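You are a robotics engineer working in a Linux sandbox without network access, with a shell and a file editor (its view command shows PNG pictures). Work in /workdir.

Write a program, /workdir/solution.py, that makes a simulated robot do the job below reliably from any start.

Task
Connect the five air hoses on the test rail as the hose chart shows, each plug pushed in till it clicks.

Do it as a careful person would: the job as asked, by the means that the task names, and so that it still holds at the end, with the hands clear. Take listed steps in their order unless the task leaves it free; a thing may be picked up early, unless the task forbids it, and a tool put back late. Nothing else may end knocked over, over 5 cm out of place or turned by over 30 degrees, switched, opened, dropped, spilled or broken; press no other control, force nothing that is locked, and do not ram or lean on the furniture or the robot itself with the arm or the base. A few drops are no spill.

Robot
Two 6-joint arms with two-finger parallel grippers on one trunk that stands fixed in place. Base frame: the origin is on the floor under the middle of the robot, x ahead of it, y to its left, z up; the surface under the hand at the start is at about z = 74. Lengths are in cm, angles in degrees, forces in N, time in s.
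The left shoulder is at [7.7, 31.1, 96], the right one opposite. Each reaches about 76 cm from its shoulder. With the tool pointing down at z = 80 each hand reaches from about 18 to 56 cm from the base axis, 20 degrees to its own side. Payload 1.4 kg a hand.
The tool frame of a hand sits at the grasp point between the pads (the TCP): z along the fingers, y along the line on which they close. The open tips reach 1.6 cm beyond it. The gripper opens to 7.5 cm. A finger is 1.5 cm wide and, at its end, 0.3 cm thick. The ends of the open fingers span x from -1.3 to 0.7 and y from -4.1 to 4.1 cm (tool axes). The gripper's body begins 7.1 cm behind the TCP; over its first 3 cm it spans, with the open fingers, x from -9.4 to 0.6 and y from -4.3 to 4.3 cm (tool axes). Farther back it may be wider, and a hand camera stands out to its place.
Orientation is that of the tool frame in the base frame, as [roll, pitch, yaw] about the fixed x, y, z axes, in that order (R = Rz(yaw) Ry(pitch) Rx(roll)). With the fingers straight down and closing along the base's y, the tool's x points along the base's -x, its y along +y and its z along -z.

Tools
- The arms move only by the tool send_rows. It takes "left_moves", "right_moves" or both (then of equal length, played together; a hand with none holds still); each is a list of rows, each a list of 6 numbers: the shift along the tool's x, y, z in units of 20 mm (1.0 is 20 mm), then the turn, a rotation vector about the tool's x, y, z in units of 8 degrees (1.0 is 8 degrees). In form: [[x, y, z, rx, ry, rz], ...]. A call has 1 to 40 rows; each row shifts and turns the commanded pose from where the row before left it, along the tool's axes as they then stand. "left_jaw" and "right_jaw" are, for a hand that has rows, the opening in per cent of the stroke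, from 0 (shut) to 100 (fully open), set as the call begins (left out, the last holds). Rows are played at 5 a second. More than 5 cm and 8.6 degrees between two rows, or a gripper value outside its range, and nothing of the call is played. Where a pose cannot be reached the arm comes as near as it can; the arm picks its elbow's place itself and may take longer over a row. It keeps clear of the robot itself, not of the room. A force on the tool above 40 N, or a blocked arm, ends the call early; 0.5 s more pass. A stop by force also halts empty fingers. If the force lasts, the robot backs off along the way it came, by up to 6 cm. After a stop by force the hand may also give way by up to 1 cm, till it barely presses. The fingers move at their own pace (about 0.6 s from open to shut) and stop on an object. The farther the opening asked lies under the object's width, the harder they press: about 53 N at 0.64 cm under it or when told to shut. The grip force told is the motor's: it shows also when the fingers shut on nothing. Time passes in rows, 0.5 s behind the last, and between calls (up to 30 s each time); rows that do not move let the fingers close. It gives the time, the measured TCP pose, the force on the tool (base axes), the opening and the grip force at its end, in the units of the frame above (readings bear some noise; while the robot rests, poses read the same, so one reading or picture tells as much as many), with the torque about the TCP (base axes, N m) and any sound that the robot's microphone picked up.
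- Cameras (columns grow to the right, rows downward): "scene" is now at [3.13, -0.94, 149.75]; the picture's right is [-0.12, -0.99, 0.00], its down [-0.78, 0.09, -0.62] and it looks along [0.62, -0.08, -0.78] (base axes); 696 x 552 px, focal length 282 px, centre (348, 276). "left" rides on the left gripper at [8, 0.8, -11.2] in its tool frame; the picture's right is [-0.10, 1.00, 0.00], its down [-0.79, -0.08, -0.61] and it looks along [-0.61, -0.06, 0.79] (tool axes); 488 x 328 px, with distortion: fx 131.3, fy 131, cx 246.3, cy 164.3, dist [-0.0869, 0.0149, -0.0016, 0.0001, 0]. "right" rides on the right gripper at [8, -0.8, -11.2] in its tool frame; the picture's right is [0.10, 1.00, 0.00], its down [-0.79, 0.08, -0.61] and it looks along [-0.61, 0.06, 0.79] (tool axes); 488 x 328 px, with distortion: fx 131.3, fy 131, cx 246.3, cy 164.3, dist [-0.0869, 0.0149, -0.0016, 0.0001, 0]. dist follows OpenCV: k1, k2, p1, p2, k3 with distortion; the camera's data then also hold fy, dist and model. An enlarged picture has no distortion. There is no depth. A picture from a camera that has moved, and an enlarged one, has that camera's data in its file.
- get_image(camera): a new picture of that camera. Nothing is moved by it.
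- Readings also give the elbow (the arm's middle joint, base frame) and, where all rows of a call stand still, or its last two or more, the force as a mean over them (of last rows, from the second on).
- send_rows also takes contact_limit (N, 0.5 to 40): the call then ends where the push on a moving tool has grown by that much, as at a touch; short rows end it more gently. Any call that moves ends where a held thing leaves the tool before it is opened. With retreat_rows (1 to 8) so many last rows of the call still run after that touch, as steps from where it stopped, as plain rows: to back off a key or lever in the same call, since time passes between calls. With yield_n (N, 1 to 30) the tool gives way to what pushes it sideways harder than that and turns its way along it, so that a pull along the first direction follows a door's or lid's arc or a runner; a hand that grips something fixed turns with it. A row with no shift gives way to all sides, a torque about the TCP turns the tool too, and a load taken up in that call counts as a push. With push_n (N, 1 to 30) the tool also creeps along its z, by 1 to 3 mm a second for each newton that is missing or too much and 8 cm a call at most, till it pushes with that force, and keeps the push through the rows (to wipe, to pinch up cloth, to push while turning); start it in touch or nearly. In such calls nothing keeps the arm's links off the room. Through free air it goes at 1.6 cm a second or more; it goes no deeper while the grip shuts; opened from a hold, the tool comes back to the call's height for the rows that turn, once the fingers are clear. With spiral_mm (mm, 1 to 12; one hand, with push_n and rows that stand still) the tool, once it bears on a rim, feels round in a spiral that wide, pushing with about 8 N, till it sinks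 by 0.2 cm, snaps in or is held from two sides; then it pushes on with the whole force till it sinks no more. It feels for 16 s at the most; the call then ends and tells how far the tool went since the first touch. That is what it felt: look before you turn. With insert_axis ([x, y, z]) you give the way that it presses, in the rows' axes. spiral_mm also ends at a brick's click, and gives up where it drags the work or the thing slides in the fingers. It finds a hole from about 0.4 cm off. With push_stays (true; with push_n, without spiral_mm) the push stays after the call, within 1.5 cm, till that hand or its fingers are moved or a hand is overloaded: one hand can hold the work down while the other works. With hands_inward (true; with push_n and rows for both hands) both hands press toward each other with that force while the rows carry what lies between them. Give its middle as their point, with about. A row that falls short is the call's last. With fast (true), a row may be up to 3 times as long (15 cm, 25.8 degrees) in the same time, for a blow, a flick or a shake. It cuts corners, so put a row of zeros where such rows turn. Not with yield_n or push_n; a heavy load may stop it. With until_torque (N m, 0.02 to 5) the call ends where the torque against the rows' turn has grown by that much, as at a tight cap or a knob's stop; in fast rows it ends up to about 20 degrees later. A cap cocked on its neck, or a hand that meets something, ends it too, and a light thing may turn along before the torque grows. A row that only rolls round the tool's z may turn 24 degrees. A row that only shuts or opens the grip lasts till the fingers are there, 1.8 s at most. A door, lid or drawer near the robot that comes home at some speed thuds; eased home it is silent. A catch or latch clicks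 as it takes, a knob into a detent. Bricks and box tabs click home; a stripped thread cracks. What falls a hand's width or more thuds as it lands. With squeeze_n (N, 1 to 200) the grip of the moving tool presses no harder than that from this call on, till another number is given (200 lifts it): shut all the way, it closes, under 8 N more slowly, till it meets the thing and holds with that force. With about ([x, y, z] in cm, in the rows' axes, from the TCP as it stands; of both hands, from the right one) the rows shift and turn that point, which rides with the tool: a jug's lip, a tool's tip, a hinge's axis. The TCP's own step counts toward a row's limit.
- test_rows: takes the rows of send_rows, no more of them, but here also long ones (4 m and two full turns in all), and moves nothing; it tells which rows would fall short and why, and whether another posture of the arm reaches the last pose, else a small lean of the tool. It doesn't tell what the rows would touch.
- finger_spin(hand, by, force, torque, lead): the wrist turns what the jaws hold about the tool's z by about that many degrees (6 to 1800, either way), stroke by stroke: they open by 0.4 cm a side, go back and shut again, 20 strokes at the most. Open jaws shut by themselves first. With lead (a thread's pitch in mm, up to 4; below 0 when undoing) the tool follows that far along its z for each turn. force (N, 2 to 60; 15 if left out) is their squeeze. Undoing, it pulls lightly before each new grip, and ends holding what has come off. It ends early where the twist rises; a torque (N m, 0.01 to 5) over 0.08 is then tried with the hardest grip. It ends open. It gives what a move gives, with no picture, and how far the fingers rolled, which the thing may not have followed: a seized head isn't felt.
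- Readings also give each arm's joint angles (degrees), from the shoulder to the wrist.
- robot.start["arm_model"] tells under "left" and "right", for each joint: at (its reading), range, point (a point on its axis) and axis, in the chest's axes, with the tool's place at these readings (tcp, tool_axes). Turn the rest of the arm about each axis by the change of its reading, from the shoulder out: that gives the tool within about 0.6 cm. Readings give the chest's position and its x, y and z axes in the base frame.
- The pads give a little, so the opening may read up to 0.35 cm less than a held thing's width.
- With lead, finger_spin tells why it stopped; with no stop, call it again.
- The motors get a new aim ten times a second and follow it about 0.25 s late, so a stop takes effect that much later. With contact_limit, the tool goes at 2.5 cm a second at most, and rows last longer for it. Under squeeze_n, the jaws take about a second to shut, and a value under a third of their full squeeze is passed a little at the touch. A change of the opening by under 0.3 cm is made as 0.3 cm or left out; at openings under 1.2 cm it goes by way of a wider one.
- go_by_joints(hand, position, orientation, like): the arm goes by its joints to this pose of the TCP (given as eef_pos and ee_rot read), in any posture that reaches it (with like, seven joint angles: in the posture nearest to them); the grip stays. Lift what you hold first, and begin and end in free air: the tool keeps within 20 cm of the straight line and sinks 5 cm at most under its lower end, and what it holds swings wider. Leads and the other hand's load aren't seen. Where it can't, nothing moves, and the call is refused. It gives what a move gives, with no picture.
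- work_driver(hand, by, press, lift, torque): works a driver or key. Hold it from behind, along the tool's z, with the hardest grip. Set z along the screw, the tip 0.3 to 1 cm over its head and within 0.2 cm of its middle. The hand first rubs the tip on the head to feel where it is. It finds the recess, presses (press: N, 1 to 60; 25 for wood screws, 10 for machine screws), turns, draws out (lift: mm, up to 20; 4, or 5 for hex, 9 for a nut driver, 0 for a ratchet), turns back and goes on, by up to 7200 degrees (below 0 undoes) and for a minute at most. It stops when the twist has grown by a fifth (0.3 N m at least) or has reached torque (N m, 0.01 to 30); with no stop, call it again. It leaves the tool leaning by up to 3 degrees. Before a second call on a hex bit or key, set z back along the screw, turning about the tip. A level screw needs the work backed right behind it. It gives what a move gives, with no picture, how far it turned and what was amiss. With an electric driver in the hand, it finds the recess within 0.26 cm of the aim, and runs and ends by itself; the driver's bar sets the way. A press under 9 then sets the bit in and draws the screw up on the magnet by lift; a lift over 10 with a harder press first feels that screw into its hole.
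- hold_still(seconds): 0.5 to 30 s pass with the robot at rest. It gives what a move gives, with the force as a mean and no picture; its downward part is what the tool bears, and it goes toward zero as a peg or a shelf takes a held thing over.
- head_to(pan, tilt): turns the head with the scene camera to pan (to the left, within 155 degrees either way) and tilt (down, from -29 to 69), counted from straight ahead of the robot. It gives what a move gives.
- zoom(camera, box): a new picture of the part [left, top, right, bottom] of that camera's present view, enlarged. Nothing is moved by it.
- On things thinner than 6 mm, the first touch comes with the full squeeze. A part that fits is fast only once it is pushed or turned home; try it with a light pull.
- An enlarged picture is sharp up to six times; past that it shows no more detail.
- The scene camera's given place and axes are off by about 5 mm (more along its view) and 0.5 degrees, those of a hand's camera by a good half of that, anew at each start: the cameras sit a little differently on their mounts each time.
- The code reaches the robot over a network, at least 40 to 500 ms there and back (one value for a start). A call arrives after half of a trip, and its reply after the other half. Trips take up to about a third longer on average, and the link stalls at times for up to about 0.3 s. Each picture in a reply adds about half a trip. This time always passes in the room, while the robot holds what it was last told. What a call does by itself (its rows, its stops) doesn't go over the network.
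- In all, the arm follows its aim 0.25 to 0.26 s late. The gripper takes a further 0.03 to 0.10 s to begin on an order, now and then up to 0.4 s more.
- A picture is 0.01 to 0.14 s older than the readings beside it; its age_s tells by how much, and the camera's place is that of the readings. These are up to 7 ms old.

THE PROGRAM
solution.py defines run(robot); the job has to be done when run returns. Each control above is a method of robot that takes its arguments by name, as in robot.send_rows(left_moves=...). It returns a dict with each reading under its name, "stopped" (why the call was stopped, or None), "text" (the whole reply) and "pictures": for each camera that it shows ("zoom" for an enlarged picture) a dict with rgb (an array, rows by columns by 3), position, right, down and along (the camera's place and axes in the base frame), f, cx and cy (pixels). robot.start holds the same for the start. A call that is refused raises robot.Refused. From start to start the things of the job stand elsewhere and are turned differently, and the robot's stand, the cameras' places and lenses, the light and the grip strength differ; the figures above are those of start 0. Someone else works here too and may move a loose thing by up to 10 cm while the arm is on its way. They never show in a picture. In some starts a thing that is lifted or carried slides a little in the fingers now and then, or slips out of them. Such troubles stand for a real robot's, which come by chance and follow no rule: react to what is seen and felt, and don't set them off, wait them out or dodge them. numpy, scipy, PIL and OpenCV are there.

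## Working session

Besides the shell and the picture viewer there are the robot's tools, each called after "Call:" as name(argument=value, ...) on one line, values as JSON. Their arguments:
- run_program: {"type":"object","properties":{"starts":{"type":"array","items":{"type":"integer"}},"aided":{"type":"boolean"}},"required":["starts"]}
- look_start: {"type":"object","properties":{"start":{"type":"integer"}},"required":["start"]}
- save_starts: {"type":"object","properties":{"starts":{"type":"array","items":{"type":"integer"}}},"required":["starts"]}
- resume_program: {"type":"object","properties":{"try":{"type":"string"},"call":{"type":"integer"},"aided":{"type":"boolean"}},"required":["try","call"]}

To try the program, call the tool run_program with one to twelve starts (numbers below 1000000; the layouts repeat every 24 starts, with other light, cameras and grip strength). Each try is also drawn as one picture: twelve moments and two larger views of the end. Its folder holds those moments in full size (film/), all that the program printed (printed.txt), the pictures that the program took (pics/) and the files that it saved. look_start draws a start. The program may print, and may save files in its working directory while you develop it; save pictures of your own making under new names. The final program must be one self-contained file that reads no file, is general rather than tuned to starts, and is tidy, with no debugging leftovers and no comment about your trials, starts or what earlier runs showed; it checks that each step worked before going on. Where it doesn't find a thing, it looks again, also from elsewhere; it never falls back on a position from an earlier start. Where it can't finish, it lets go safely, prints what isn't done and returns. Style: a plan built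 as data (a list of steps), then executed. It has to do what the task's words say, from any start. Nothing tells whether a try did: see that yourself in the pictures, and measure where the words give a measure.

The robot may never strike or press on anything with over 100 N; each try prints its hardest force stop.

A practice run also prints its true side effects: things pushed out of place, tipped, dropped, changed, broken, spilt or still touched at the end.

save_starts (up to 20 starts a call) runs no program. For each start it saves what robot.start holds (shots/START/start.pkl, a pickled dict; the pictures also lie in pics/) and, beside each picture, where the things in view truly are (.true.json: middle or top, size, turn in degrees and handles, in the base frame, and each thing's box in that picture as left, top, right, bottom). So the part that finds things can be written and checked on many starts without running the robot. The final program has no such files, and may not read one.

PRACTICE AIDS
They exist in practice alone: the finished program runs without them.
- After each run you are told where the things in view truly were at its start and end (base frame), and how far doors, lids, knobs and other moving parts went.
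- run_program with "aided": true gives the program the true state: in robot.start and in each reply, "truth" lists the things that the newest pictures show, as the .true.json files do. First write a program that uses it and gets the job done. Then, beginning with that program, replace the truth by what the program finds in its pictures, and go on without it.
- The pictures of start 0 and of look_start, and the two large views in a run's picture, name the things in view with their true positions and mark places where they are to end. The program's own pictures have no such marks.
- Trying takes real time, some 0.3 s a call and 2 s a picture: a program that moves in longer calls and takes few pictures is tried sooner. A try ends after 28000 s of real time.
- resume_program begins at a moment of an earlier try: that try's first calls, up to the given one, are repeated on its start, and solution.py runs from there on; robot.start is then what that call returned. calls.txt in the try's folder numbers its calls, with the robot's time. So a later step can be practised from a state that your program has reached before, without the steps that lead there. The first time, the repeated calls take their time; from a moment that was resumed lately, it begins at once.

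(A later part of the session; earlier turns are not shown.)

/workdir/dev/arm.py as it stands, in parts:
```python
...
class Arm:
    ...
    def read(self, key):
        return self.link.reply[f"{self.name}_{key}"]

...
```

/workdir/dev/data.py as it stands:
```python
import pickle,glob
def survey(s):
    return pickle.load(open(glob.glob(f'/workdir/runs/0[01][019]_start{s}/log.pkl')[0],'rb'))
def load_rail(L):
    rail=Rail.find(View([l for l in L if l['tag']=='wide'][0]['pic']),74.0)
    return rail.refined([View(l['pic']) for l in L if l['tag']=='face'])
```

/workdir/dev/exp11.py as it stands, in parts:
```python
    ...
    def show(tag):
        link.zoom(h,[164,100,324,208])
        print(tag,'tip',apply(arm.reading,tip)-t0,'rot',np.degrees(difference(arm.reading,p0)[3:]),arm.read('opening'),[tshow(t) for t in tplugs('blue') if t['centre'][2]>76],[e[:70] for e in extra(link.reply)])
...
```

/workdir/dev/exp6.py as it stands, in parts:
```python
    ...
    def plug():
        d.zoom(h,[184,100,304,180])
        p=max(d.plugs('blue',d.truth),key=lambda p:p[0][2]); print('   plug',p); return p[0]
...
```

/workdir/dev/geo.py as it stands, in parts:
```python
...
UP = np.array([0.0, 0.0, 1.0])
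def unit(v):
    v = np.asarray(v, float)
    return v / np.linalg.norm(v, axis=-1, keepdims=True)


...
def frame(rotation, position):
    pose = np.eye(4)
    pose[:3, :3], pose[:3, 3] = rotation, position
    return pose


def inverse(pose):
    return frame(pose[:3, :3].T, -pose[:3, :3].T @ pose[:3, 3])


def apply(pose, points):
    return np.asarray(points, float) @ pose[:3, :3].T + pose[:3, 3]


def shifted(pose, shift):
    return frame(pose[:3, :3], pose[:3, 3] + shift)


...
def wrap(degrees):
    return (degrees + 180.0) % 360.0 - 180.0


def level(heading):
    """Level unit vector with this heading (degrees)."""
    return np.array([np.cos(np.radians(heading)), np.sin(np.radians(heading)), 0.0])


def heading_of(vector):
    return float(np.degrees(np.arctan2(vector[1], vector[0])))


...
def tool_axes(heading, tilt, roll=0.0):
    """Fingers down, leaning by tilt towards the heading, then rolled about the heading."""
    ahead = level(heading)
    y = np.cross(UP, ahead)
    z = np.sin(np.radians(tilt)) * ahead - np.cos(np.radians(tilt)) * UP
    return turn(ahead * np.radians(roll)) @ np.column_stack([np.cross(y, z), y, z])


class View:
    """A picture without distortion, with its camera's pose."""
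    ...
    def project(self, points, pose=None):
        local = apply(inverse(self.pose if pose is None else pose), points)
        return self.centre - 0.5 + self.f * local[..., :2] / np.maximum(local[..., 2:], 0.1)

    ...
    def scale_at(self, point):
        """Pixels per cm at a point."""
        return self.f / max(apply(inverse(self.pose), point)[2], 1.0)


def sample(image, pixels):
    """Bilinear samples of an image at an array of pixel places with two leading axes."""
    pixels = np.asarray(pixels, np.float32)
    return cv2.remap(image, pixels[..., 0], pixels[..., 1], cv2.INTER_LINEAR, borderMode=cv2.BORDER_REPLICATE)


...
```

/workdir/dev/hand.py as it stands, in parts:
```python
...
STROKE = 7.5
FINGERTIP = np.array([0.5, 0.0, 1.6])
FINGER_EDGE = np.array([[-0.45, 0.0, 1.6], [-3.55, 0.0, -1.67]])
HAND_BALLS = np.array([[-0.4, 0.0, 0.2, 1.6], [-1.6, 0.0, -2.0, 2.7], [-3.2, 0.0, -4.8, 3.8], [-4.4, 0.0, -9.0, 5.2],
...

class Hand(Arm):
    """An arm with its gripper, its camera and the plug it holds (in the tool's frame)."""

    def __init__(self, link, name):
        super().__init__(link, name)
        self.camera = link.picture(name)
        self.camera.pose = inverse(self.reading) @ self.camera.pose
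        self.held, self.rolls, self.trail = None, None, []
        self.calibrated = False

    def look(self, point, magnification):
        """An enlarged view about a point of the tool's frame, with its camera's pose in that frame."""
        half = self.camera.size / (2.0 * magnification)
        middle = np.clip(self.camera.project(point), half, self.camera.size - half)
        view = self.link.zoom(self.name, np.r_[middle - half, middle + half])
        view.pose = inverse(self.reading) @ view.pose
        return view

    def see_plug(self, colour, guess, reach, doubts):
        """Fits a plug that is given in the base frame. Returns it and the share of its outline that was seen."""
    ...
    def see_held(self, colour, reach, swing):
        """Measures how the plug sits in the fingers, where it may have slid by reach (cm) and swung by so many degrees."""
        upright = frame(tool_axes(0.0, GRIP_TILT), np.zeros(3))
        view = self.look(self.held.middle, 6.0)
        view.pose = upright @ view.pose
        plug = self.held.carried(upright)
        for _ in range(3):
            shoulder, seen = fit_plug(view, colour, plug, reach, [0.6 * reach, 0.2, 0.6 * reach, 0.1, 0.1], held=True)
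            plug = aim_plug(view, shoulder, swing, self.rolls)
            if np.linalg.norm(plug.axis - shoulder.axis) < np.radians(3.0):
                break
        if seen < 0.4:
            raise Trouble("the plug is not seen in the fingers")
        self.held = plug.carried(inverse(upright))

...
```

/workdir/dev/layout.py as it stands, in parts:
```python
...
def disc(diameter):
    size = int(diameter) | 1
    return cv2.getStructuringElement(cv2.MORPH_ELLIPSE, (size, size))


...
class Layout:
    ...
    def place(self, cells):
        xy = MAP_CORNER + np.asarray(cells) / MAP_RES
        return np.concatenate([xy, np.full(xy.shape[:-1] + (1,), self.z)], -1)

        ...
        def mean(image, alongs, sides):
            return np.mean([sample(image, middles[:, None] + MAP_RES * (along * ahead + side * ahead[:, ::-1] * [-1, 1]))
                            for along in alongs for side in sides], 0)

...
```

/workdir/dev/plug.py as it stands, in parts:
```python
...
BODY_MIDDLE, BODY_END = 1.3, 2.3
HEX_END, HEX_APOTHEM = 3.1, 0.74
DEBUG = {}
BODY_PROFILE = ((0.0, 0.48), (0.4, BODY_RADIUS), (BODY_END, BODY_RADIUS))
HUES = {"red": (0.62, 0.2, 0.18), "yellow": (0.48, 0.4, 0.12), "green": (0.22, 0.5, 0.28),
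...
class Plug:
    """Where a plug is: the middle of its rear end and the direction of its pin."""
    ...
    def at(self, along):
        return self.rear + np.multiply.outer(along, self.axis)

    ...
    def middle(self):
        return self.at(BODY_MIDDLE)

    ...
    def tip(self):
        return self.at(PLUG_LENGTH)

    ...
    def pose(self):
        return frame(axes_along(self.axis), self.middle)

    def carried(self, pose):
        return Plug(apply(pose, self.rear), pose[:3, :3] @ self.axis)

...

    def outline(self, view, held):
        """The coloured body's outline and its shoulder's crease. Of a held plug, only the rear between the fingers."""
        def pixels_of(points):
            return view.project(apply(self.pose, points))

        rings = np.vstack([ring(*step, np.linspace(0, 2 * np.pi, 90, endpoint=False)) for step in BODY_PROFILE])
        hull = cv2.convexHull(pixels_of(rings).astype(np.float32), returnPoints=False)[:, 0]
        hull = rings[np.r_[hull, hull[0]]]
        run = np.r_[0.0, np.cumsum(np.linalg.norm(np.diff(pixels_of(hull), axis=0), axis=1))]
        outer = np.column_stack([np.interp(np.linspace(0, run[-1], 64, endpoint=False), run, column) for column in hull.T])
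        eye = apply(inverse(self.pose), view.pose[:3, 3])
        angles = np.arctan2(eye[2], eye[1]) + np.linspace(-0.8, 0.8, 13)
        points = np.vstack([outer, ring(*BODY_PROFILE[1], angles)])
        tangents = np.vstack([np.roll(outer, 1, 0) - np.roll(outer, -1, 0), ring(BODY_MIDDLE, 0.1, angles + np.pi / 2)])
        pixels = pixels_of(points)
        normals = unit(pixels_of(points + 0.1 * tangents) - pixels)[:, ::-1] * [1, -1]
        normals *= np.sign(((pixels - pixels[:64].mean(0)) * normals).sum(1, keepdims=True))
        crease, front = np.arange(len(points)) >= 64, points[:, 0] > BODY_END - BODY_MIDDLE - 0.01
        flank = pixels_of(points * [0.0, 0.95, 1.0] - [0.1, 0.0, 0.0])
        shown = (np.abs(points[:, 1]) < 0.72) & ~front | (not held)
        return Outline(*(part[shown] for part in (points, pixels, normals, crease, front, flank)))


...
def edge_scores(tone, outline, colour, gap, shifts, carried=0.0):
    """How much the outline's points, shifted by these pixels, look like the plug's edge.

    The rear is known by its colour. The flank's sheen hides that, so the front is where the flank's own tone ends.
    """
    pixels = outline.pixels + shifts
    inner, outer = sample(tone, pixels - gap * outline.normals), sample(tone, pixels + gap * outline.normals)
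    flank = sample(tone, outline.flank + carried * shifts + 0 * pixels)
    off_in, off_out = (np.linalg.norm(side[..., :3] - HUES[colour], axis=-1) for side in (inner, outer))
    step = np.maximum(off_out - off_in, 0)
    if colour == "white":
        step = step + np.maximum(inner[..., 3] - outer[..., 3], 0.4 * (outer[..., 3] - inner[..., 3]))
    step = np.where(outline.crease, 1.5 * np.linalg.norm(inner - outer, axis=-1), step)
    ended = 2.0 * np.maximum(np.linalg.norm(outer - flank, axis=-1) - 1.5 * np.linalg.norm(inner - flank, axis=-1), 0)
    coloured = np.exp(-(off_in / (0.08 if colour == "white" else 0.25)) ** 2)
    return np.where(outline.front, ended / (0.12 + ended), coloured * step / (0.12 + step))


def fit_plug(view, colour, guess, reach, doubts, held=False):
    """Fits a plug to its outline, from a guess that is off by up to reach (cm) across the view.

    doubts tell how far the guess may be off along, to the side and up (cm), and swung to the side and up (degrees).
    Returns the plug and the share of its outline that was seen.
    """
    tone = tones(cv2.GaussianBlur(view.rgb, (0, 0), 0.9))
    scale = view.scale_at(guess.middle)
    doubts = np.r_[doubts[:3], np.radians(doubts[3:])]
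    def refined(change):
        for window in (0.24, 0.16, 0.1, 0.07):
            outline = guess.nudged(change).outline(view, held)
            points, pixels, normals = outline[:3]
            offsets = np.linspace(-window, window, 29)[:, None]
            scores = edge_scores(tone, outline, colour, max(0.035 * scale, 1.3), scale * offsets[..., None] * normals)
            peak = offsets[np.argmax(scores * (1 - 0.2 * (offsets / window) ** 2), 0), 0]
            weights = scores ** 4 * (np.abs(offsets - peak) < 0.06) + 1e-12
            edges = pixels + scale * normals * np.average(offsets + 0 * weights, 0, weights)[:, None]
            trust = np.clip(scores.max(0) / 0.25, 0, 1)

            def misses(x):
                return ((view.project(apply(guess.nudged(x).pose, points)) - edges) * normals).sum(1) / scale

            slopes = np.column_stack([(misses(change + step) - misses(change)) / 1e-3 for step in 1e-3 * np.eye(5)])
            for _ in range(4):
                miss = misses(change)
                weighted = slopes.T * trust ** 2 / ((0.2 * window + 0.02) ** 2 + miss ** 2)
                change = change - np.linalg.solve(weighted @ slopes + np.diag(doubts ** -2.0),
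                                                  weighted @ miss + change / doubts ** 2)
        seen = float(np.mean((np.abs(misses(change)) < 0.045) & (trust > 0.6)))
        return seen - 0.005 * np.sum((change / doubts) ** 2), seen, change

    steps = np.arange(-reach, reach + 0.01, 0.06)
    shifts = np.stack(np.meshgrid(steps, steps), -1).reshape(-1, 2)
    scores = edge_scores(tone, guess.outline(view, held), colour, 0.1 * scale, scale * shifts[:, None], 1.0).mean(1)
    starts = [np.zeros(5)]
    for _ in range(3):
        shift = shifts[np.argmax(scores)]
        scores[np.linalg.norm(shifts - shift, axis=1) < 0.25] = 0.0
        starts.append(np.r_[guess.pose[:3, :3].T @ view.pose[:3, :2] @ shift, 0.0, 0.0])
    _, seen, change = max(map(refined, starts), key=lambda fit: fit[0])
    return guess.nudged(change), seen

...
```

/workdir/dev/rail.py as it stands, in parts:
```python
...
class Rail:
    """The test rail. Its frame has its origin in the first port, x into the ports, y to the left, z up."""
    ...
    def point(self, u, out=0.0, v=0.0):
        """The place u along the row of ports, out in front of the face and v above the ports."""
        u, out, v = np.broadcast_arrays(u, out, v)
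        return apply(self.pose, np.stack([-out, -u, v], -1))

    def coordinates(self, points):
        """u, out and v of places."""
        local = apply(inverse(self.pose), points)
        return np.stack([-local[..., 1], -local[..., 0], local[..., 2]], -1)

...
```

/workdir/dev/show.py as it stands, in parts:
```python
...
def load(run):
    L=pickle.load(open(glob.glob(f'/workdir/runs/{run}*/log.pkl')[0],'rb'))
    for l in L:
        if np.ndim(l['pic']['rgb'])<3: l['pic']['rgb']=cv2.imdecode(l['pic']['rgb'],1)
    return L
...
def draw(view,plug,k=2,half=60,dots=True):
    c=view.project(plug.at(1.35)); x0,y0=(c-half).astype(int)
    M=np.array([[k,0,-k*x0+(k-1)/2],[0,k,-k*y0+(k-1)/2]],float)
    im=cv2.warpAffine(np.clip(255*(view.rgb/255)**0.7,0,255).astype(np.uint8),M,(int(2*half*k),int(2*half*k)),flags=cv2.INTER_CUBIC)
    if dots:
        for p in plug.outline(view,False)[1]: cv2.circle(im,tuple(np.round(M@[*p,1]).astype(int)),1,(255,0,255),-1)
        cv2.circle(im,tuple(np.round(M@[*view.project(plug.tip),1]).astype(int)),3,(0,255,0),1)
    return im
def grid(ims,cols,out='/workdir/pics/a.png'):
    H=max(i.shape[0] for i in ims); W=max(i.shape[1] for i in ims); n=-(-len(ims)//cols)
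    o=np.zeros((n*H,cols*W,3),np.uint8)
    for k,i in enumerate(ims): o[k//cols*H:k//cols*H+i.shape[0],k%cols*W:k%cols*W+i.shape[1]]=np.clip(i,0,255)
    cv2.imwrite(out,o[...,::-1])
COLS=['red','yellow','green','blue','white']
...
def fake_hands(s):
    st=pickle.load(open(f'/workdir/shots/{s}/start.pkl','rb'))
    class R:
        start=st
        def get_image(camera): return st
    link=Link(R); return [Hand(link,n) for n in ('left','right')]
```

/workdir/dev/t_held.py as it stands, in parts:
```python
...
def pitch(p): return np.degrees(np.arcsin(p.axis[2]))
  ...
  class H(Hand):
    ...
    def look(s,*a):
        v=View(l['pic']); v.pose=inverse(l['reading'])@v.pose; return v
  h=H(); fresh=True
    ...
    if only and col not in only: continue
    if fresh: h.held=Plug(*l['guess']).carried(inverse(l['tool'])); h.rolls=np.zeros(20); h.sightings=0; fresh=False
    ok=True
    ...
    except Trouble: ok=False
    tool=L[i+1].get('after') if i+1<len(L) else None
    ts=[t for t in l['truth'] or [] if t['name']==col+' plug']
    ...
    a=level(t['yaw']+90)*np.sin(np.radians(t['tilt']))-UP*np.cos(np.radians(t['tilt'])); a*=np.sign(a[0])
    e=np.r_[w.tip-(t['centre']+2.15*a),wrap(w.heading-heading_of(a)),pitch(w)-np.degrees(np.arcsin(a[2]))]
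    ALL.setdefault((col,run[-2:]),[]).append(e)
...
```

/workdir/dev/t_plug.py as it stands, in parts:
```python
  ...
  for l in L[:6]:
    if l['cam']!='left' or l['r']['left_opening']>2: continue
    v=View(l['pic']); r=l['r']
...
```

View /workdir/pics/a.png

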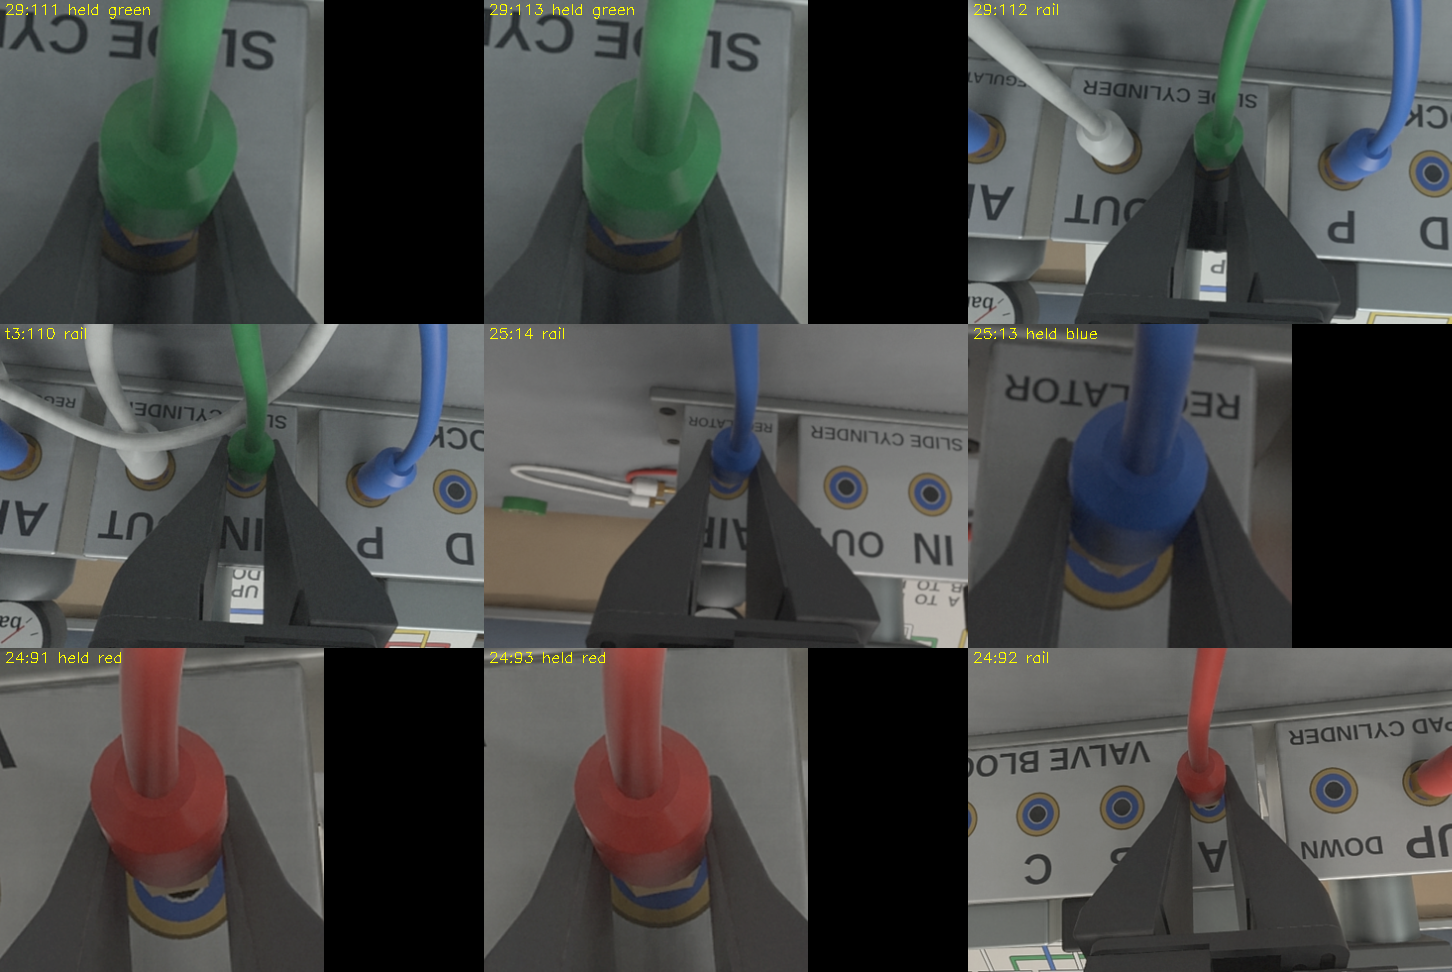

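```bash
cd /workdir/dev; python - <<'E'
exec(open('/workdir/dev/show.py').read())
for run in ('030_start24','030_start25','030_start29','030_start3'):
    L=load(run); rail=Rail([l['rail'] for l in L if 'rail' in l][0])
    for i,l in enumerate(L):
        if l['tag']=='rail' and L[i-1]['tag'].startswith('held'):
            p=Plug(*L[i-1]['fit']).carried(l['after']@inverse(L[i-1]['tool'])); tip=rail.coordinates(p.tip)
            if tip[1]<-0.25 and (run!='030_start29' or i<125 or i>170) and (run!='030_start24' or i<110):
                T=l['after']; e=rail.coordinates(apply(T,FINGER_EDGE)); v=View(l['pic']); v.pose=T@inverse(l['reading'])@v.pose
                px=v.project(rail.point(tip[0],0,np.array([[2.0,3.8]]))); ref=v.project(rail.point(tip[0]+3,0,np.array([[-1.5]])))
                print(run[-2:],i,L[i-1]['tag'][5:],l['cam'][0],f'u{tip[0]:.0f} tip {tip[1]:.2f} edge',e[:,1],f'tilt {np.degrees(np.arccos(-T[2,2])):.0f} home edge {e[1,1]-1.2-tip[1]:.2f} dark',(sample(v.rgb,px).mean(-1)/sample(v.rgb,ref).mean())[0])
E
```

```text
24 38 blue r u43 tip -0.35 edge [1.47 1.29] tilt 41 home edge 0.44 dark [0.66 0.85]
24 49 blue r u27 tip -0.60 edge [1.82 1.52] tilt 40 home edge 0.92 dark [0.96 0.83]
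24 78 red l u0 tip -0.30 edge [1.92 1.73] tilt 41 home edge 0.84 dark [0.63 0.49]
24 94 red l u10 tip -0.26 edge [1.21 1.08] tilt 42 home edge 0.14 dark [0.42 0.35]
24 96 red l u10 tip -1.04 edge [0.42 0.34] tilt 42 home edge 0.18 dark [0.22 0.11]
24 98 red l u10 tip -1.03 edge [0.42 0.29] tilt 42 home edge 0.12 dark [0.27 0.13]
24 100 red l u10 tip -1.02 edge [0.43 0.34] tilt 42 home edge 0.16 dark [0.26 0.13]
24 106 red l u10 tip -0.61 edge [0.86 0.8 ] tilt 43 home edge 0.21 dark [0.35 0.26]
24 108 red l u10 tip -1.01 edge [0.45 0.42] tilt 43 home edge 0.23 dark [0.22 0.13]
25 16 blue r u43 tip -0.32 edge [1.2 1. ] tilt 41 home edge 0.12 dark [0.24 0.49]
25 29 blue r u27 tip -0.38 edge [1.63 1.36] tilt 40 home edge 0.53 dark [0.81 0.67]
25 47 red l u0 tip -0.33 edge [1.8  1.48] tilt 39 home edge 0.61 dark [0.67 0.44]
25 58 red l u10 tip -0.65 edge [1.58 2.25] tilt 52 home edge 1.70 dark [0.87 0.93]
25 89 green r u33 tip -0.55 edge [1.76 1.41] tilt 39 home edge 0.75 dark [0.66 0.54]
25 106 green r u18 tip -0.66 edge [1.76 1.4 ] tilt 39 home edge 0.86 dark [0.27 0.56]
25 136 yellow l u4 tip -0.39 edge [1.85 1.55] tilt 40 home edge 0.74 dark [0.92 0.66]
25 147 yellow l u14 tip -0.58 edge [1.88 1.61] tilt 40 home edge 0.99 dark [0.32 0.73]
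29 16 blue r u43 tip -0.37 edge [1.88 1.59] tilt 40 home edge 0.77 dark [0.19 0.31]
29 18 blue r u43 tip -1.05 edge [1.16 0.88] tilt 40 home edge 0.73 dark [0.11 0.12]
29 20 blue r u43 tip -1.07 edge [1.15 0.87] tilt 40 home edge 0.74 dark [0.14 0.13]
29 33 blue r u27 tip -0.47 edge [1.82 1.54] tilt 40 home edge 0.81 dark [0.39 0.27]
29 48 red l u0 tip -0.46 edge [1.63 1.35] tilt 40 home edge 0.61 dark [0.63 0.44]
29 65 red l u10 tip -0.51 edge [1.51 1.27] tilt 40 home edge 0.58 dark [0.59 0.52]
29 80 white r u37 tip -0.50 edge [1.71 1.45] tilt 40 home edge 0.75 dark [0.4  0.35]
29 112 green r u33 tip -0.36 edge [1.14 1.1 ] tilt 43 home edge 0.26 dark [0.18 0.15]
29 114 green r u33 tip -0.34 edge [1.08 0.92] tilt 41 home edge 0.07 dark [0.17 0.14]
29 116 green r u33 tip -0.34 edge [1.11 0.96] tilt 42 home edge 0.10 dark [0.21 0.15]
29 118 green r u33 tip -0.35 edge [1.09 0.96] tilt 42 home edge 0.10 dark [0.2  0.16]
29 172 green r u33 tip -0.38 edge [1.15 1.07] tilt 42 home edge 0.25 dark [0.18 0.15]
29 174 green r u33 tip -0.37 edge [1.14 1.05] tilt 42 home edge 0.22 dark [0.21 0.16]
29 190 yellow l u4 tip -0.53 edge [1.72 1.5 ] tilt 41 home edge 0.84 dark [0.63 0.56]
t3 16 blue r u43 tip -0.46 edge [1.75 1.46] tilt 40 home edge 0.72 dark [0.24 0.59]
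t3 29 blue r u27 tip -0.32 edge [1.9  1.52] tilt 39 home edge 0.63 dark [0.87 0.81]
t3 44 red l u0 tip -0.35 edge [2.07 1.77] tilt 40 home edge 0.93 dark [0.71 0.63]
t3 63 red l u10 tip -0.39 edge [1.76 1.61] tilt 42 home edge 0.80 dark [0.72 0.63]
t3 93 white r u37 tip -0.70 edge [1.48 1.51] tilt 44 home edge 1.01 dark [0.66 0.61]
t3 110 green r u33 tip -0.35 edge [1.54 1.21] tilt 39 home edge 0.37 dark [0.49 0.38]
t3 121 green r u18 tip -0.39 edge [1.69 1.39] tilt 40 home edge 0.58 dark [0.24 0.62]
```

```bash
cd /workdir/dev; python - <<'E'
exec(open('/workdir/dev/show.py').read())
ims=[]
for run in ('030_start24','030_start25','030_start29','030_start3'):
    L=load(run)
    for l in [l for l in L if l['tag']=='rail'][:2]:
        v=View(l['pic']); v.pose=inverse(l['reading'])@v.pose
        o=l['r'][l['cam']+'_opening']
        for sgn in (-1,1):
            c=v.project([0.5,sgn*o/2,1.6]); k=4; M=np.array([[k,0,80-k*c[0]],[0,k,60-k*c[1]]],float)
            im=cv2.warpAffine(np.clip(255*(v.rgb/255)**0.7,0,255).astype(np.uint8),M,(160,200),flags=cv2.INTER_CUBIC); cv2.circle(im,(80,60),3,(255,0,255),1)
            cv2.putText(im,f"{run[-2:]} {l['cam'][0]} {o}",(4,14),0,0.5,(255,255,0),1); ims.append(im)
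grid(ims,8)
E
```

```text
(no output)
```

View /workdir/pics/a.png

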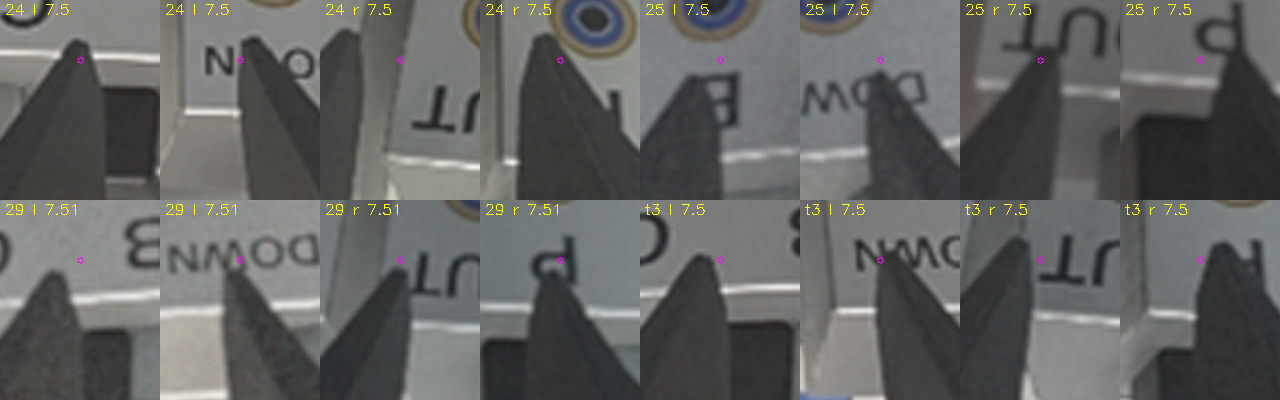

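```bash
cd /workdir/dev; python - <<'E'
import re
s=open('hand.py').read()
s=s.replace('''        self.held, self.rolls, self.trail = None, None, []
        self.calibrated = False
''','''        self.held, self.rolls, self.trail, self.way_out = None, None, [], []
        self.mount_shift, self.calibrated = np.zeros(3), False
''')
s=s.replace('''        view.pose = inverse(self.reading) @ view.pose
        return view

    def see_plug''','''        view.pose = shifted(inverse(self.reading) @ view.pose, self.mount_shift)
        return view

    def see_fingers(self):
        """Corrects the camera's place by the open fingertips. Tells whether it saw them plainly."""
        tips = SEEN_TIP * [[1, 1, 1], [1, -1, 1]]
        view = self.look(tips.mean(0), 3.5)
        pixels = np.array([fingertip_in(view, tip) for tip in tips])
        fit = least_squares(lambda shift: (view.project(tips - shift) - pixels).ravel(), np.zeros(3))
        plain = np.abs(fit.fun).max() < 0.08 * view.scale_at(tips[0]) and np.linalg.norm(fit.x) < 2.2
        self.mount_shift += plain * fit.x
        return plain

    def see_plug''')
s=s.replace('''FINGERTIP = np.array([0.5, 0.0, 1.6])
''','''FINGERTIP, SEEN_TIP = np.array([0.5, 0.0, 1.6]), np.array([0.5, 3.9, 1.6])
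''')
s=s.replace('''

class Hand(Arm):''','''

def fingertip_in(view, tip):
    """The pixel at which the dark finger ends, whose tip should be at about this place."""
    scale = view.scale_at(tip)
    across, along = np.meshgrid(np.arange(-1.6, 1.6, 0.02), np.arange(-1.3, 3.0, 0.02))
    down = unit(view.project(tip + [-0.1, 0.0, 0.0]) - view.project(tip))
    pixels = view.project(tip) + scale * (along[..., None] * down + across[..., None] * down[::-1] * [1, -1])
    light = cv2.GaussianBlur(sample(view.rgb, pixels).max(-1), (0, 0), 1.5)
    dark = light < 0.5 * (np.percentile(light[-40:], 25) + np.median(light[:60]))
    dark = cv2.morphologyEx(dark.astype(np.uint8), cv2.MORPH_OPEN, disc(7))
    _, labels, stats, _ = cv2.connectedComponentsWithStats(dark)
    if len(stats) < 2:
        return np.zeros(2)
    finger = labels == 1 + np.argmax(stats[1:, cv2.CC_STAT_AREA])
    return pixels[finger & (along < along[finger].min() + 0.15)].mean(0)


class Hand(Arm):''')
open('hand.py','w').write(s)
E
cat > t_fing.py <<'E'
exec(open('show.py').read())
R=[]
for s in range(24):
    st=pickle.load(open(f'/workdir/shots/{s}/start.pkl','rb'))
    for h in fake_hands(s):
        p=dict(st['pictures'][h.name]); K=np.array([[p['f'],0,p['cx']-.5],[0,p['fy'],p['cy']-.5],[0,0,1]]); k=3.5
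        K2=np.array([[p['f']*k,0,243.5],[0,p['f']*k,163.5-50],[0,0,1]])
        m=cv2.initUndistortRectifyMap(K,np.array(p['dist']),None,K2,(488,328),cv2.CV_32FC1)
        p.update(rgb=cv2.remap(p['rgb'],*m,cv2.INTER_CUBIC),f=p['f']*k,cx=244,cy=164-50)
        h.link.zoom=lambda *a,p=p:View(p)
        ok=h.see_fingers(); R.append(np.r_[h.camera.pose[:3,:3].T@h.mount_shift,ok,h.side]); print(s,h.name[0],ok,R[-1][:3],end=' | ' if h.side>0 else '\n')
R=np.array(R); R=R[R[:,3]>0]
for sd in (1,-1): print(R[R[:,4]==sd].mean(0),R[R[:,4]==sd].std(0))
h=fake_hands(0)[0]; print(np.degrees(h.limits), h.pivots)
E
python t_fing.py
```

```text
0 l True [ 0.08 -0.1   0.4 ] | 0 r True [-0.11 -0.01  0.1 ]
1 l True [-0.13 -0.02  0.73] | 1 r True [-0.   -0.18  0.88]
2 l True [ 0.09  0.03 -0.12] | 2 r True [0.24 0.14 0.91]
3 l True [ 0.06 -0.06  0.42] | 3 r True [0.05 0.08 0.76]
4 l True [-0.01  0.12  0.81] | 4 r True [-0.29  0.07  0.4 ]
5 l True [ 0.   -0.26  0.69] | 5 r True [ 0.16 -0.09 -0.03]
6 l True [ 0.34 -0.17  0.49] | 6 r True [-0.21 -0.21  0.17]
7 l True [-0.05  0.08 -0.34] | 7 r True [-0.15 -0.26  0.53]
8 l True [-0.04 -0.34  0.67] | 8 r True [-0.24  0.02  0.81]
9 l True [0.16 0.19 0.42] | 9 r True [-0.28 -0.24  0.84]
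10 l True [ 0.   -0.28  0.39] | 10 r True [-0.02 -0.07 -0.19]
11 l True [-0.12 -0.02  0.96] | 11 r True [ 0.03 -0.25  0.34]
12 l True [-0.23 -0.61  0.29] | 12 r True [-0.07 -0.2   0.08]
13 l True [0.02 0.18 0.51] | 13 r True [-0.18 -0.4   0.12]
14 l True [-0.08 -0.05  0.22] | 14 r True [-0.21 -0.14  0.52]
15 l True [-0.05 -0.25  0.71] | 15 r True [ 0.32 -0.07  0.75]
16 l True [ 0.04 -0.31  0.26] | 16 r True [0.17 0.03 0.56]
17 l True [ 0.12 -0.27  0.47] | 17 r True [ 0.15 -0.13 -0.16]
18 l True [ 0.1  -0.41  0.37] | 18 r False [0. 0. 0.]
19 l True [-0.16 -0.19  1.06] | 19 r True [ 0.02 -0.32 -0.15]
20 l True [ 0.01 -0.06  0.72] | 20 r True [-0.19 -0.42  0.71]
21 l True [ 0.05 -0.2   0.05] | 21 r True [-0.16 -0.4   0.51]
22 l True [0.03 0.16 0.83] | 22 r True [ 0.2  -0.1   0.22]
23 l True [ 0.07 -0.22  0.23] | 23 r True [ 0.18 -0.54  0.35]
[ 0.01 -0.13  0.47  1.    1.  ] [0.11 0.2  0.32 0.   0.  ]
[-0.02 -0.16  0.39  1.   -1.  ] [0.18 0.17 0.35 0.   0.  ]
[[-146.  -86.    4.  -86.    4. -116.]
 [ 171.  116.  173.   86.  176.  116.]] [[  5.99  30.    91.89]
 [  7.67  31.09  95.98]
 [ 10.01  32.63 122.23]
 [ 30.84  46.23 126.4 ]
 [ 34.2   48.43 119.03]
 [ 30.9   46.33 115.47]]
```

```bash
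cd /workdir/dev; sed -i 's/np.array(\[0.5, 3.9, 1.6\])/np.array([0.65, 3.93, 1.28])/' hand.py; ls ../runs/030_start29/pics | head -8; cat ../runs/030_start29/pics/*left.json | head -c 700; python - <<'E'
exec(open('show.py').read())
import json
from PIL import Image
for s in (24,25,29,3):
    for h in fake_hands(0):
        f=sorted(glob.glob(f'/workdir/runs/030_start{s}/pics/*_{h.name}.png'))[0]
        p=json.load(open(f[:-3]+'json')); p['rgb']=np.array(Image.open(f).convert('RGB'))
        K=np.array([[p['f'],0,p['cx']-.5],[0,p['fy'],p['cy']-.5],[0,0,1]]); k=3.5
        K2=np.array([[p['f']*k,0,243.5],[0,p['f']*k,163.5-50],[0,0,1]])
        m=cv2.initUndistortRectifyMap(K,np.array(p['dist']),None,K2,(488,328),cv2.CV_32FC1)
        p.update(rgb=cv2.remap(p['rgb'],*m,cv2.INTER_CUBIC),f=p['f']*k,cx=244,cy=164-50)
        v=View(p); v.pose=h.camera.pose.copy(); h.look=lambda *a:v
        ok=h.see_fingers(); print(s,h.name,ok,'ahead,side,up',tool_axes(0,40)@h.mount_shift)
E
```

```text
000_left.json
000_left.png
000_right.json
000_right.png
000_scene.json
000_scene.png
001_left.json
001_left.png
{"position": [18.5, 47.02, 113.14], "right": [0.0922, 0.9957, 0.0129], "down": [0.7851, -0.0806, 0.6141], "along": [0.6125, -0.0465, -0.7891], "f": 131.3, "cx": 246.3, "cy": 164.3, "fy": 131.0, "dist": [-0.0869, 0.0149, -0.0016, 0.0001, 0], "model": "radial", "age_s": 0.033}{"position": [18.49, 47.03, 113.14], "right": [0.092, 0.9957, 0.013], "down": [0.7851, -0.0805, 0.614], "along": [0.6124, -0.0463, -0.7892], "f": 131.3, "cx": 246.3, "cy": 164.3, "fy": 131.0, "dist": [-0.0869, 0.0149, -0.0016, 0.0001, 0], "model": "radial", "age_s": 0.033}24 left True ahead,side,up [-0.44 -0.15  0.39]
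24 right True ahead,side,up [0.25 0.56 0.25]
25 left True ahead,side,up [-0.21  0.3  -0.17]
25 right True ahead,side,up [ 0.07 -0.27  0.08]
29 left True ahead,side,up [-0.22  0.13 -0.12]
29 right True ahead,side,up [-1.02  0.24  0.09]
3 left True ahead,side,up [0.05 0.01 0.1 ]
3 right True ahead,side,up [0.24 0.13 0.  ]
```

```bash
cd /workdir/dev; cp plug.py plug_v3.py; python - <<'E'
s=open('plug.py').read()
s=s.replace('''    def outline(self, view, held):
        """The coloured body's outline and its shoulder's crease. Of a held plug, only the rear between the fingers."""''','''    def outline(self, view, tool=None):
        """The coloured body's outline and its shoulder's crease. Of a plug in a tool, only the rear that its fingers leave free."""''')
s=s.replace('''        shown = (np.abs(points[:, 1]) < 0.72) & ~front | (not held)
''','''        shown = np.full(len(points), True)
        if tool is not None:
            shown = ~front & ((np.abs(points[:, 1]) < 0.72) | (apply(inverse(tool) @ self.pose, points)[:, 0] > 0.55))
''')
s=s.replace('''    if colour == "white":
        step = step + np.maximum(inner[..., 3] - outer[..., 3], 0.4 * (outer[..., 3] - inner[..., 3]))
    step = np.where(outline.crease, 1.5 * np.linalg.norm(inner - outer, axis=-1), step)
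''','''    step = np.where(outline.crease, 1.5 * np.linalg.norm(inner - outer, axis=-1), step)
    if colour == "white":
        lighter = inner[..., 3] - outer[..., 3]
        shading = np.abs(inner - sample(tone, pixels - 2.5 * gap * outline.normals))[..., 3]
        step = step + WK * np.maximum(np.maximum(lighter, -0.5 * lighter) - WS * shading, 0)
''')
s=s.replace('DEBUG = {}','DEBUG = {}\nWK, WS = 5.0, 0.7')
s=s.replace('def fit_plug(view, colour, guess, reach, doubts, held=False):','def fit_plug(view, colour, guess, reach, doubts, tool=None):')
s=s.replace('outline(view, held)','outline(view, tool)')
s=s.replace('''    shifts = np.stack(np.meshgrid(steps, steps), -1).reshape(-1, 2)
''','''    shifts = np.stack(np.meshgrid(steps[np.abs(steps) < 2.5 * doubts[1]], steps), -1).reshape(-1, 2)
''')
open('plug.py','w').write(s)
s=open('hand.py').read()
s=s.replace('''        plug = self.held.carried(upright)
        for _ in range(3):
            shoulder, seen = fit_plug(view, colour, plug, reach, [0.6 * reach, 0.2, 0.6 * reach, 0.1, 0.1], held=True)
''','''        plug = self.held.carried(upright)
        plug.rear[1] -= plug.at(BODY_MIDDLE)[1]
        for _ in range(3):
            shoulder, seen = fit_plug(view, colour, plug, reach, [0.6 * reach, 0.1, 0.6 * reach, 0.1, 0.1], upright)
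''')
open('hand.py','w').write(s)
s=open('show.py').read().replace('outline(view,False)','outline(view)'); open('show.py','w').write(s)
s=open('t_held.py').read()
s=s.replace("v.pose=inverse(l['reading'])@v.pose; return v","v.pose=shifted(inverse(l['reading'])@v.pose,MS(l)); return v")
s=s.replace("ALL={}","""ALL={}
M30={'24left':[-0.44,-0.15,0.39],'24right':[0.25,0.56,0.25],'25left':[-0.21,0.3,-0.17],'25right':[0.07,-0.27,0.08],'29left':[-0.22,0.13,-0.12],'29right':[-1.02,0.24,0.09],'t3left':[0.05,0.01,0.1],'t3right':[0.24,0.13,0]}
def MS(l): return l['mount'] if 'mount' in l else tool_axes(0,40).T@M30[run[-2:]+l['cam']]
def FIX(l): return np.eye(4) if 'mount' in l else frame(np.eye(3),-MS(l))
ims=[]""")
s=s.replace("carried(inverse(l['tool']))","carried(inverse(l['tool']@FIX(l)))").replace("@tool)\n","@tool@FIX(l))\n")
s=s.replace("    tool=L[i+1]","""    if '-p' in sys.argv: 
        v=h.look(); U=frame(tool_axes(0,40),[0,0,0]); v.pose=U@v.pose; ims.append(draw(v,h.held.carried(U),1.0,110)); cv2.putText(ims[-1],f"{run[-2:]}:{i}",(4,14),0,0.5,(255,255,0),1)
    tool=L[i+1]""")
s=s.replace("[e,","[e,").replace("e=np.r_[w.tip","e=np.r_[w.tip").replace("pitch(w)-np.degrees(np.arcsin(a[2]))]","pitch(w)-np.degrees(np.arcsin(a[2])),h.held.middle[1]]")
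s+="\nif ims: grid(ims[:24],6)\n"
open('t_held.py','w').write(s)
E
python t_held.py 030_start3 030_start24 030_start25 030_start29; python t_held.py -p -v white 030_start29 030_start3 030_start24 030_start25 | head -8
```

```text
('blue', '24') 17 med [-0.27 -0.1   0.09 -1.5   0.88  0.06] sd [0.19 0.08 0.05 0.72 0.55 0.04]
('blue', '25') 7 med [ 0.18  0.05 -0.06  0.21  0.49  0.04] sd [0.05 0.03 0.06 0.42 0.21 0.02]
('blue', '29') 9 med [ 0.23  0.03 -0.06  0.08  0.32  0.21] sd [0.03 0.03 0.03 0.48 0.37 0.02]
('blue', 't3') 7 med [ 0.15  0.03 -0.01 -0.33  1.5   0.07] sd [0.04 0.06 0.02 0.34 0.25 0.04]
('green', '25') 10 med [ 0.21  0.02 -0.03 -0.22  1.03  0.05] sd [0.03 0.03 0.02 0.27 0.22 0.04]
('green', '29') 34 med [ 0.26  0.01 -0.04  0.15  0.54  0.23] sd [0.03 0.03 0.04 0.4  0.34 0.04]
('green', 't3') 6 med [ 0.16  0.04 -0.06 -0.21  0.91  0.08] sd [0.02 0.04 0.03 0.37 0.39 0.02]
('red', '24') 42 med [ 0.25 -0.02 -0.08 -0.07 -0.57 -0.05] sd [0.06 0.03 0.04 0.35 0.38 0.03]
('red', '25') 6 med [ 0.44 -0.09  0.1  -0.63  2.39 -0.01] sd [0.07 0.06 0.18 0.35 1.76 0.03]
('red', '29') 10 med [ 0.28 -0.01 -0.07 -0.01  0.45 -0.15] sd [0.04 0.03 0.02 0.64 0.41 0.03]
('red', 't3') 8 med [ 0.38 -0.02 -0.08 -0.28 -0.09 -0.05] sd [0.07 0.04 0.03 0.33 0.41 0.01]
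('white', '24') 1 med [-0.01 -0.15  0.19 -0.06 -0.8   0.05] sd [0. 0. 0. 0. 0. 0.]
('white', '25') 1 med [ 0.28 -0.14  0.49 -2.47 13.01  0.03] sd [0. 0. 0. 0. 0. 0.]
('white', '29') 4 med [ 0.08  0.02 -0.01  0.26  0.42  0.23] sd [0.07 0.04 0.11 0.83 2.5  0.16]
('white', 't3') 11 med [ 0.68 -0.03 -0.11  1.17 -2.7   0.04] sd [0.14 0.12 0.35 2.25 9.25 0.05]
('yellow', '25') 13 med [ 0.09  0.04 -0.03 -0.13  0.33  0.08] sd [0.04 0.06 0.03 0.58 0.41 0.02]
('yellow', '29') 11 med [ 0.15 -0.08 -0.44 -1.49 -5.49 -0.15] sd [0.07 0.06 0.17 1.18 2.69 0.05]
tip within .15: 0.82 .25: 0.91 angle within 3: 0.9 depth within .3 0.78
030_start29 75 white True 1.2 [ 0.07  0.03 -0.09  0.53 -1.13  0.24] 0.60
030_start29 77 white True 0.3 [ 0.08  0.01 -0.02 -0.29  0.13  0.23] 0.62
030_start29 79 white True 0.3 [ 0.1   0.01  0.01 -0.    0.7   0.27] 0.76
030_start29 86 white True 1.2 [-0.08  0.1   0.21  1.86  5.48 -0.12] 0.53
030_start3 71 white True 1.2 [ 0.83 -0.05  0.31 -0.53 11.71  0.05] 0.44
030_start3 73 white True 0.3 [ 0.87 -0.06  0.13 -0.12  8.51  0.08] 0.41
030_start3 75 white True 0.3 [ 0.61 -0.03 -0.1   1.17 -2.7   0.02] 0.49
030_start3 77 white True 0.3 [  0.57   0.13  -0.57   4.38 -14.9    0.05] 0.45
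```

View /workdir/pics/a.png

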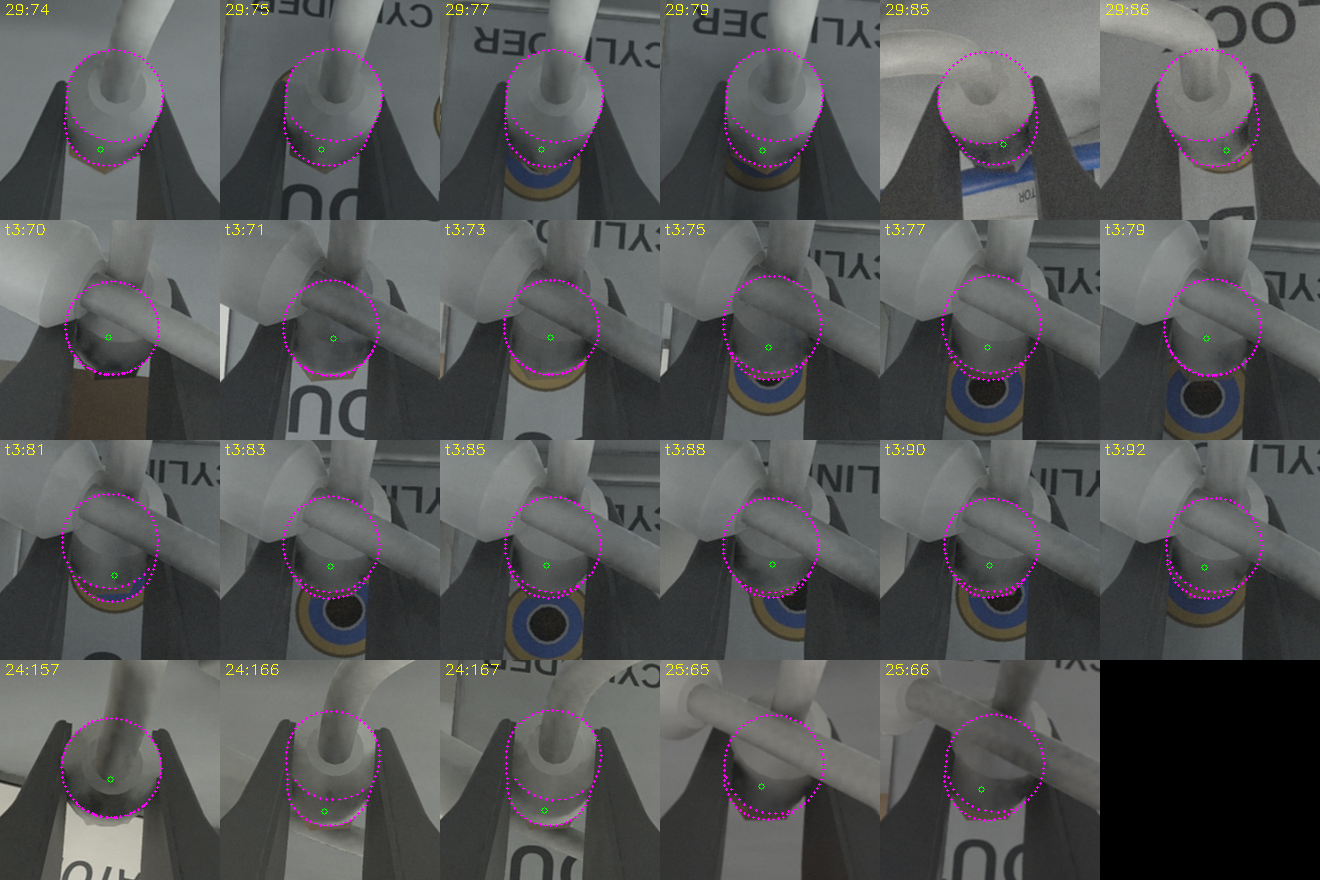

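```bash
cd /workdir/dev; cat > t_lying.py <<'E'
exec(open('/workdir/dev/show.py').read())
def pitch(p): return np.degrees(np.arcsin(p.axis[2]))
only=[a for a in sys.argv[1:] if a in COLS]; ims=[]; ALL={}
for run in [a for a in sys.argv[1:] if a[0].isdigit()]:
  L=load(run)
  for i,l in enumerate(L):
    if not l['tag'].startswith('lying'): continue
    col=l['tag'].split()[1]
    if only and col not in only: continue
    v=View(l['pic']); v.pose=l['tool']@shifted(inverse(l['reading'])@v.pose,l.get('mount',0))
    first=l['reach']>1
    p,q=fit_plug(v,col,Plug(*l['guess']) if first else p,l['reach'],[1.5,1.5,1.0,10,7] if first else [.7,.7,.5,4,4])
    ts=[t for t in l['truth'] or [] if t['name']==col+' plug']
    t=min(ts,key=lambda t:np.linalg.norm(t['centre']-p.at(2.15)))
    a=level(t['yaw']+90)*np.sin(np.radians(t['tilt']))-UP*np.cos(np.radians(t['tilt'])); a*=np.sign(a@p.axis)
    e=np.r_[wrap(p.heading-heading_of(a)),pitch(p)-np.degrees(np.arcsin(a[2])),q,np.linalg.norm(p.middle-Plug(*l['fit']).middle)]
    ALL.setdefault((col,first),[]).append(e)
    if only or abs(e[1])>4 or q<0.6: print(run,i,col,e,f'{pitch(p):.0f}')
    if only: ims.append(draw(v,p,1.0,110)); cv2.putText(ims[-1],f"{run[-2:]}:{i}",(4,14),0,0.5,(255,255,0),1)
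for k in sorted(ALL): E=np.array(ALL[k]); print(k,len(E),np.median(E,0),E.std(0))
if ims: grid(ims[:24],6)
E
python t_lying.py 030_start3 030_start24 030_start25 030_start29
```

```text
030_start3 68 white [-2.82 19.26  0.82  0.5 ] 12
030_start3 69 white [-4.24 16.11  0.68  0.19] 10
030_start24 173 green [-0.05 -7.29  0.86  0.  ] -3
030_start24 174 green [ 0.73 -6.38  0.6   0.01] -2
030_start25 40 red [1.32 4.32 0.9  0.07] 4
030_start25 63 white [-1.52 13.58  0.83  0.24] 8
030_start25 64 white [-1.22 13.71  0.69  0.08] 8
030_start25 70 white [-1.1  14.13  0.84  0.43] 8
030_start25 71 white [-1.24 15.2   0.77  0.11] 9
030_start29 90 white [ 4.63 25.46  0.74  0.87] -2
030_start29 91 white [ 2.59 26.59  0.77  1.09] -0
('blue', False) 8 [0.2  0.68 0.86 0.  ] [0.45 0.93 0.03 0.  ]
('blue', True) 8 [-0.05  1.99  0.9   0.01] [0.47 0.69 0.02 0.01]
('green', False) 7 [0.73 1.66 0.84 0.  ] [0.75 2.92 0.09 0.  ]
('green', True) 7 [0.52 1.92 0.9  0.01] [0.84 3.47 0.04 0.01]
('red', False) 10 [0.44 0.97 0.84 0.  ] [1.85 1.27 0.03 0.02]
('red', True) 11 [0.42 2.31 0.92 0.01] [1.84 0.89 0.02 0.01]
('white', False) 9 [-0.03  2.46  0.77  0.1 ] [2.21 8.94 0.09 0.31]
('white', True) 9 [0.2  3.27 0.87 0.13] [2.2  8.63 0.06 0.25]
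('yellow', False) 7 [0.34 1.26 0.84 0.  ] [0.64 1.98 0.04 0.09]
('yellow', True) 7 [0.46 1.86 0.92 0.01] [0.84 0.57 0.01 0.01]
```

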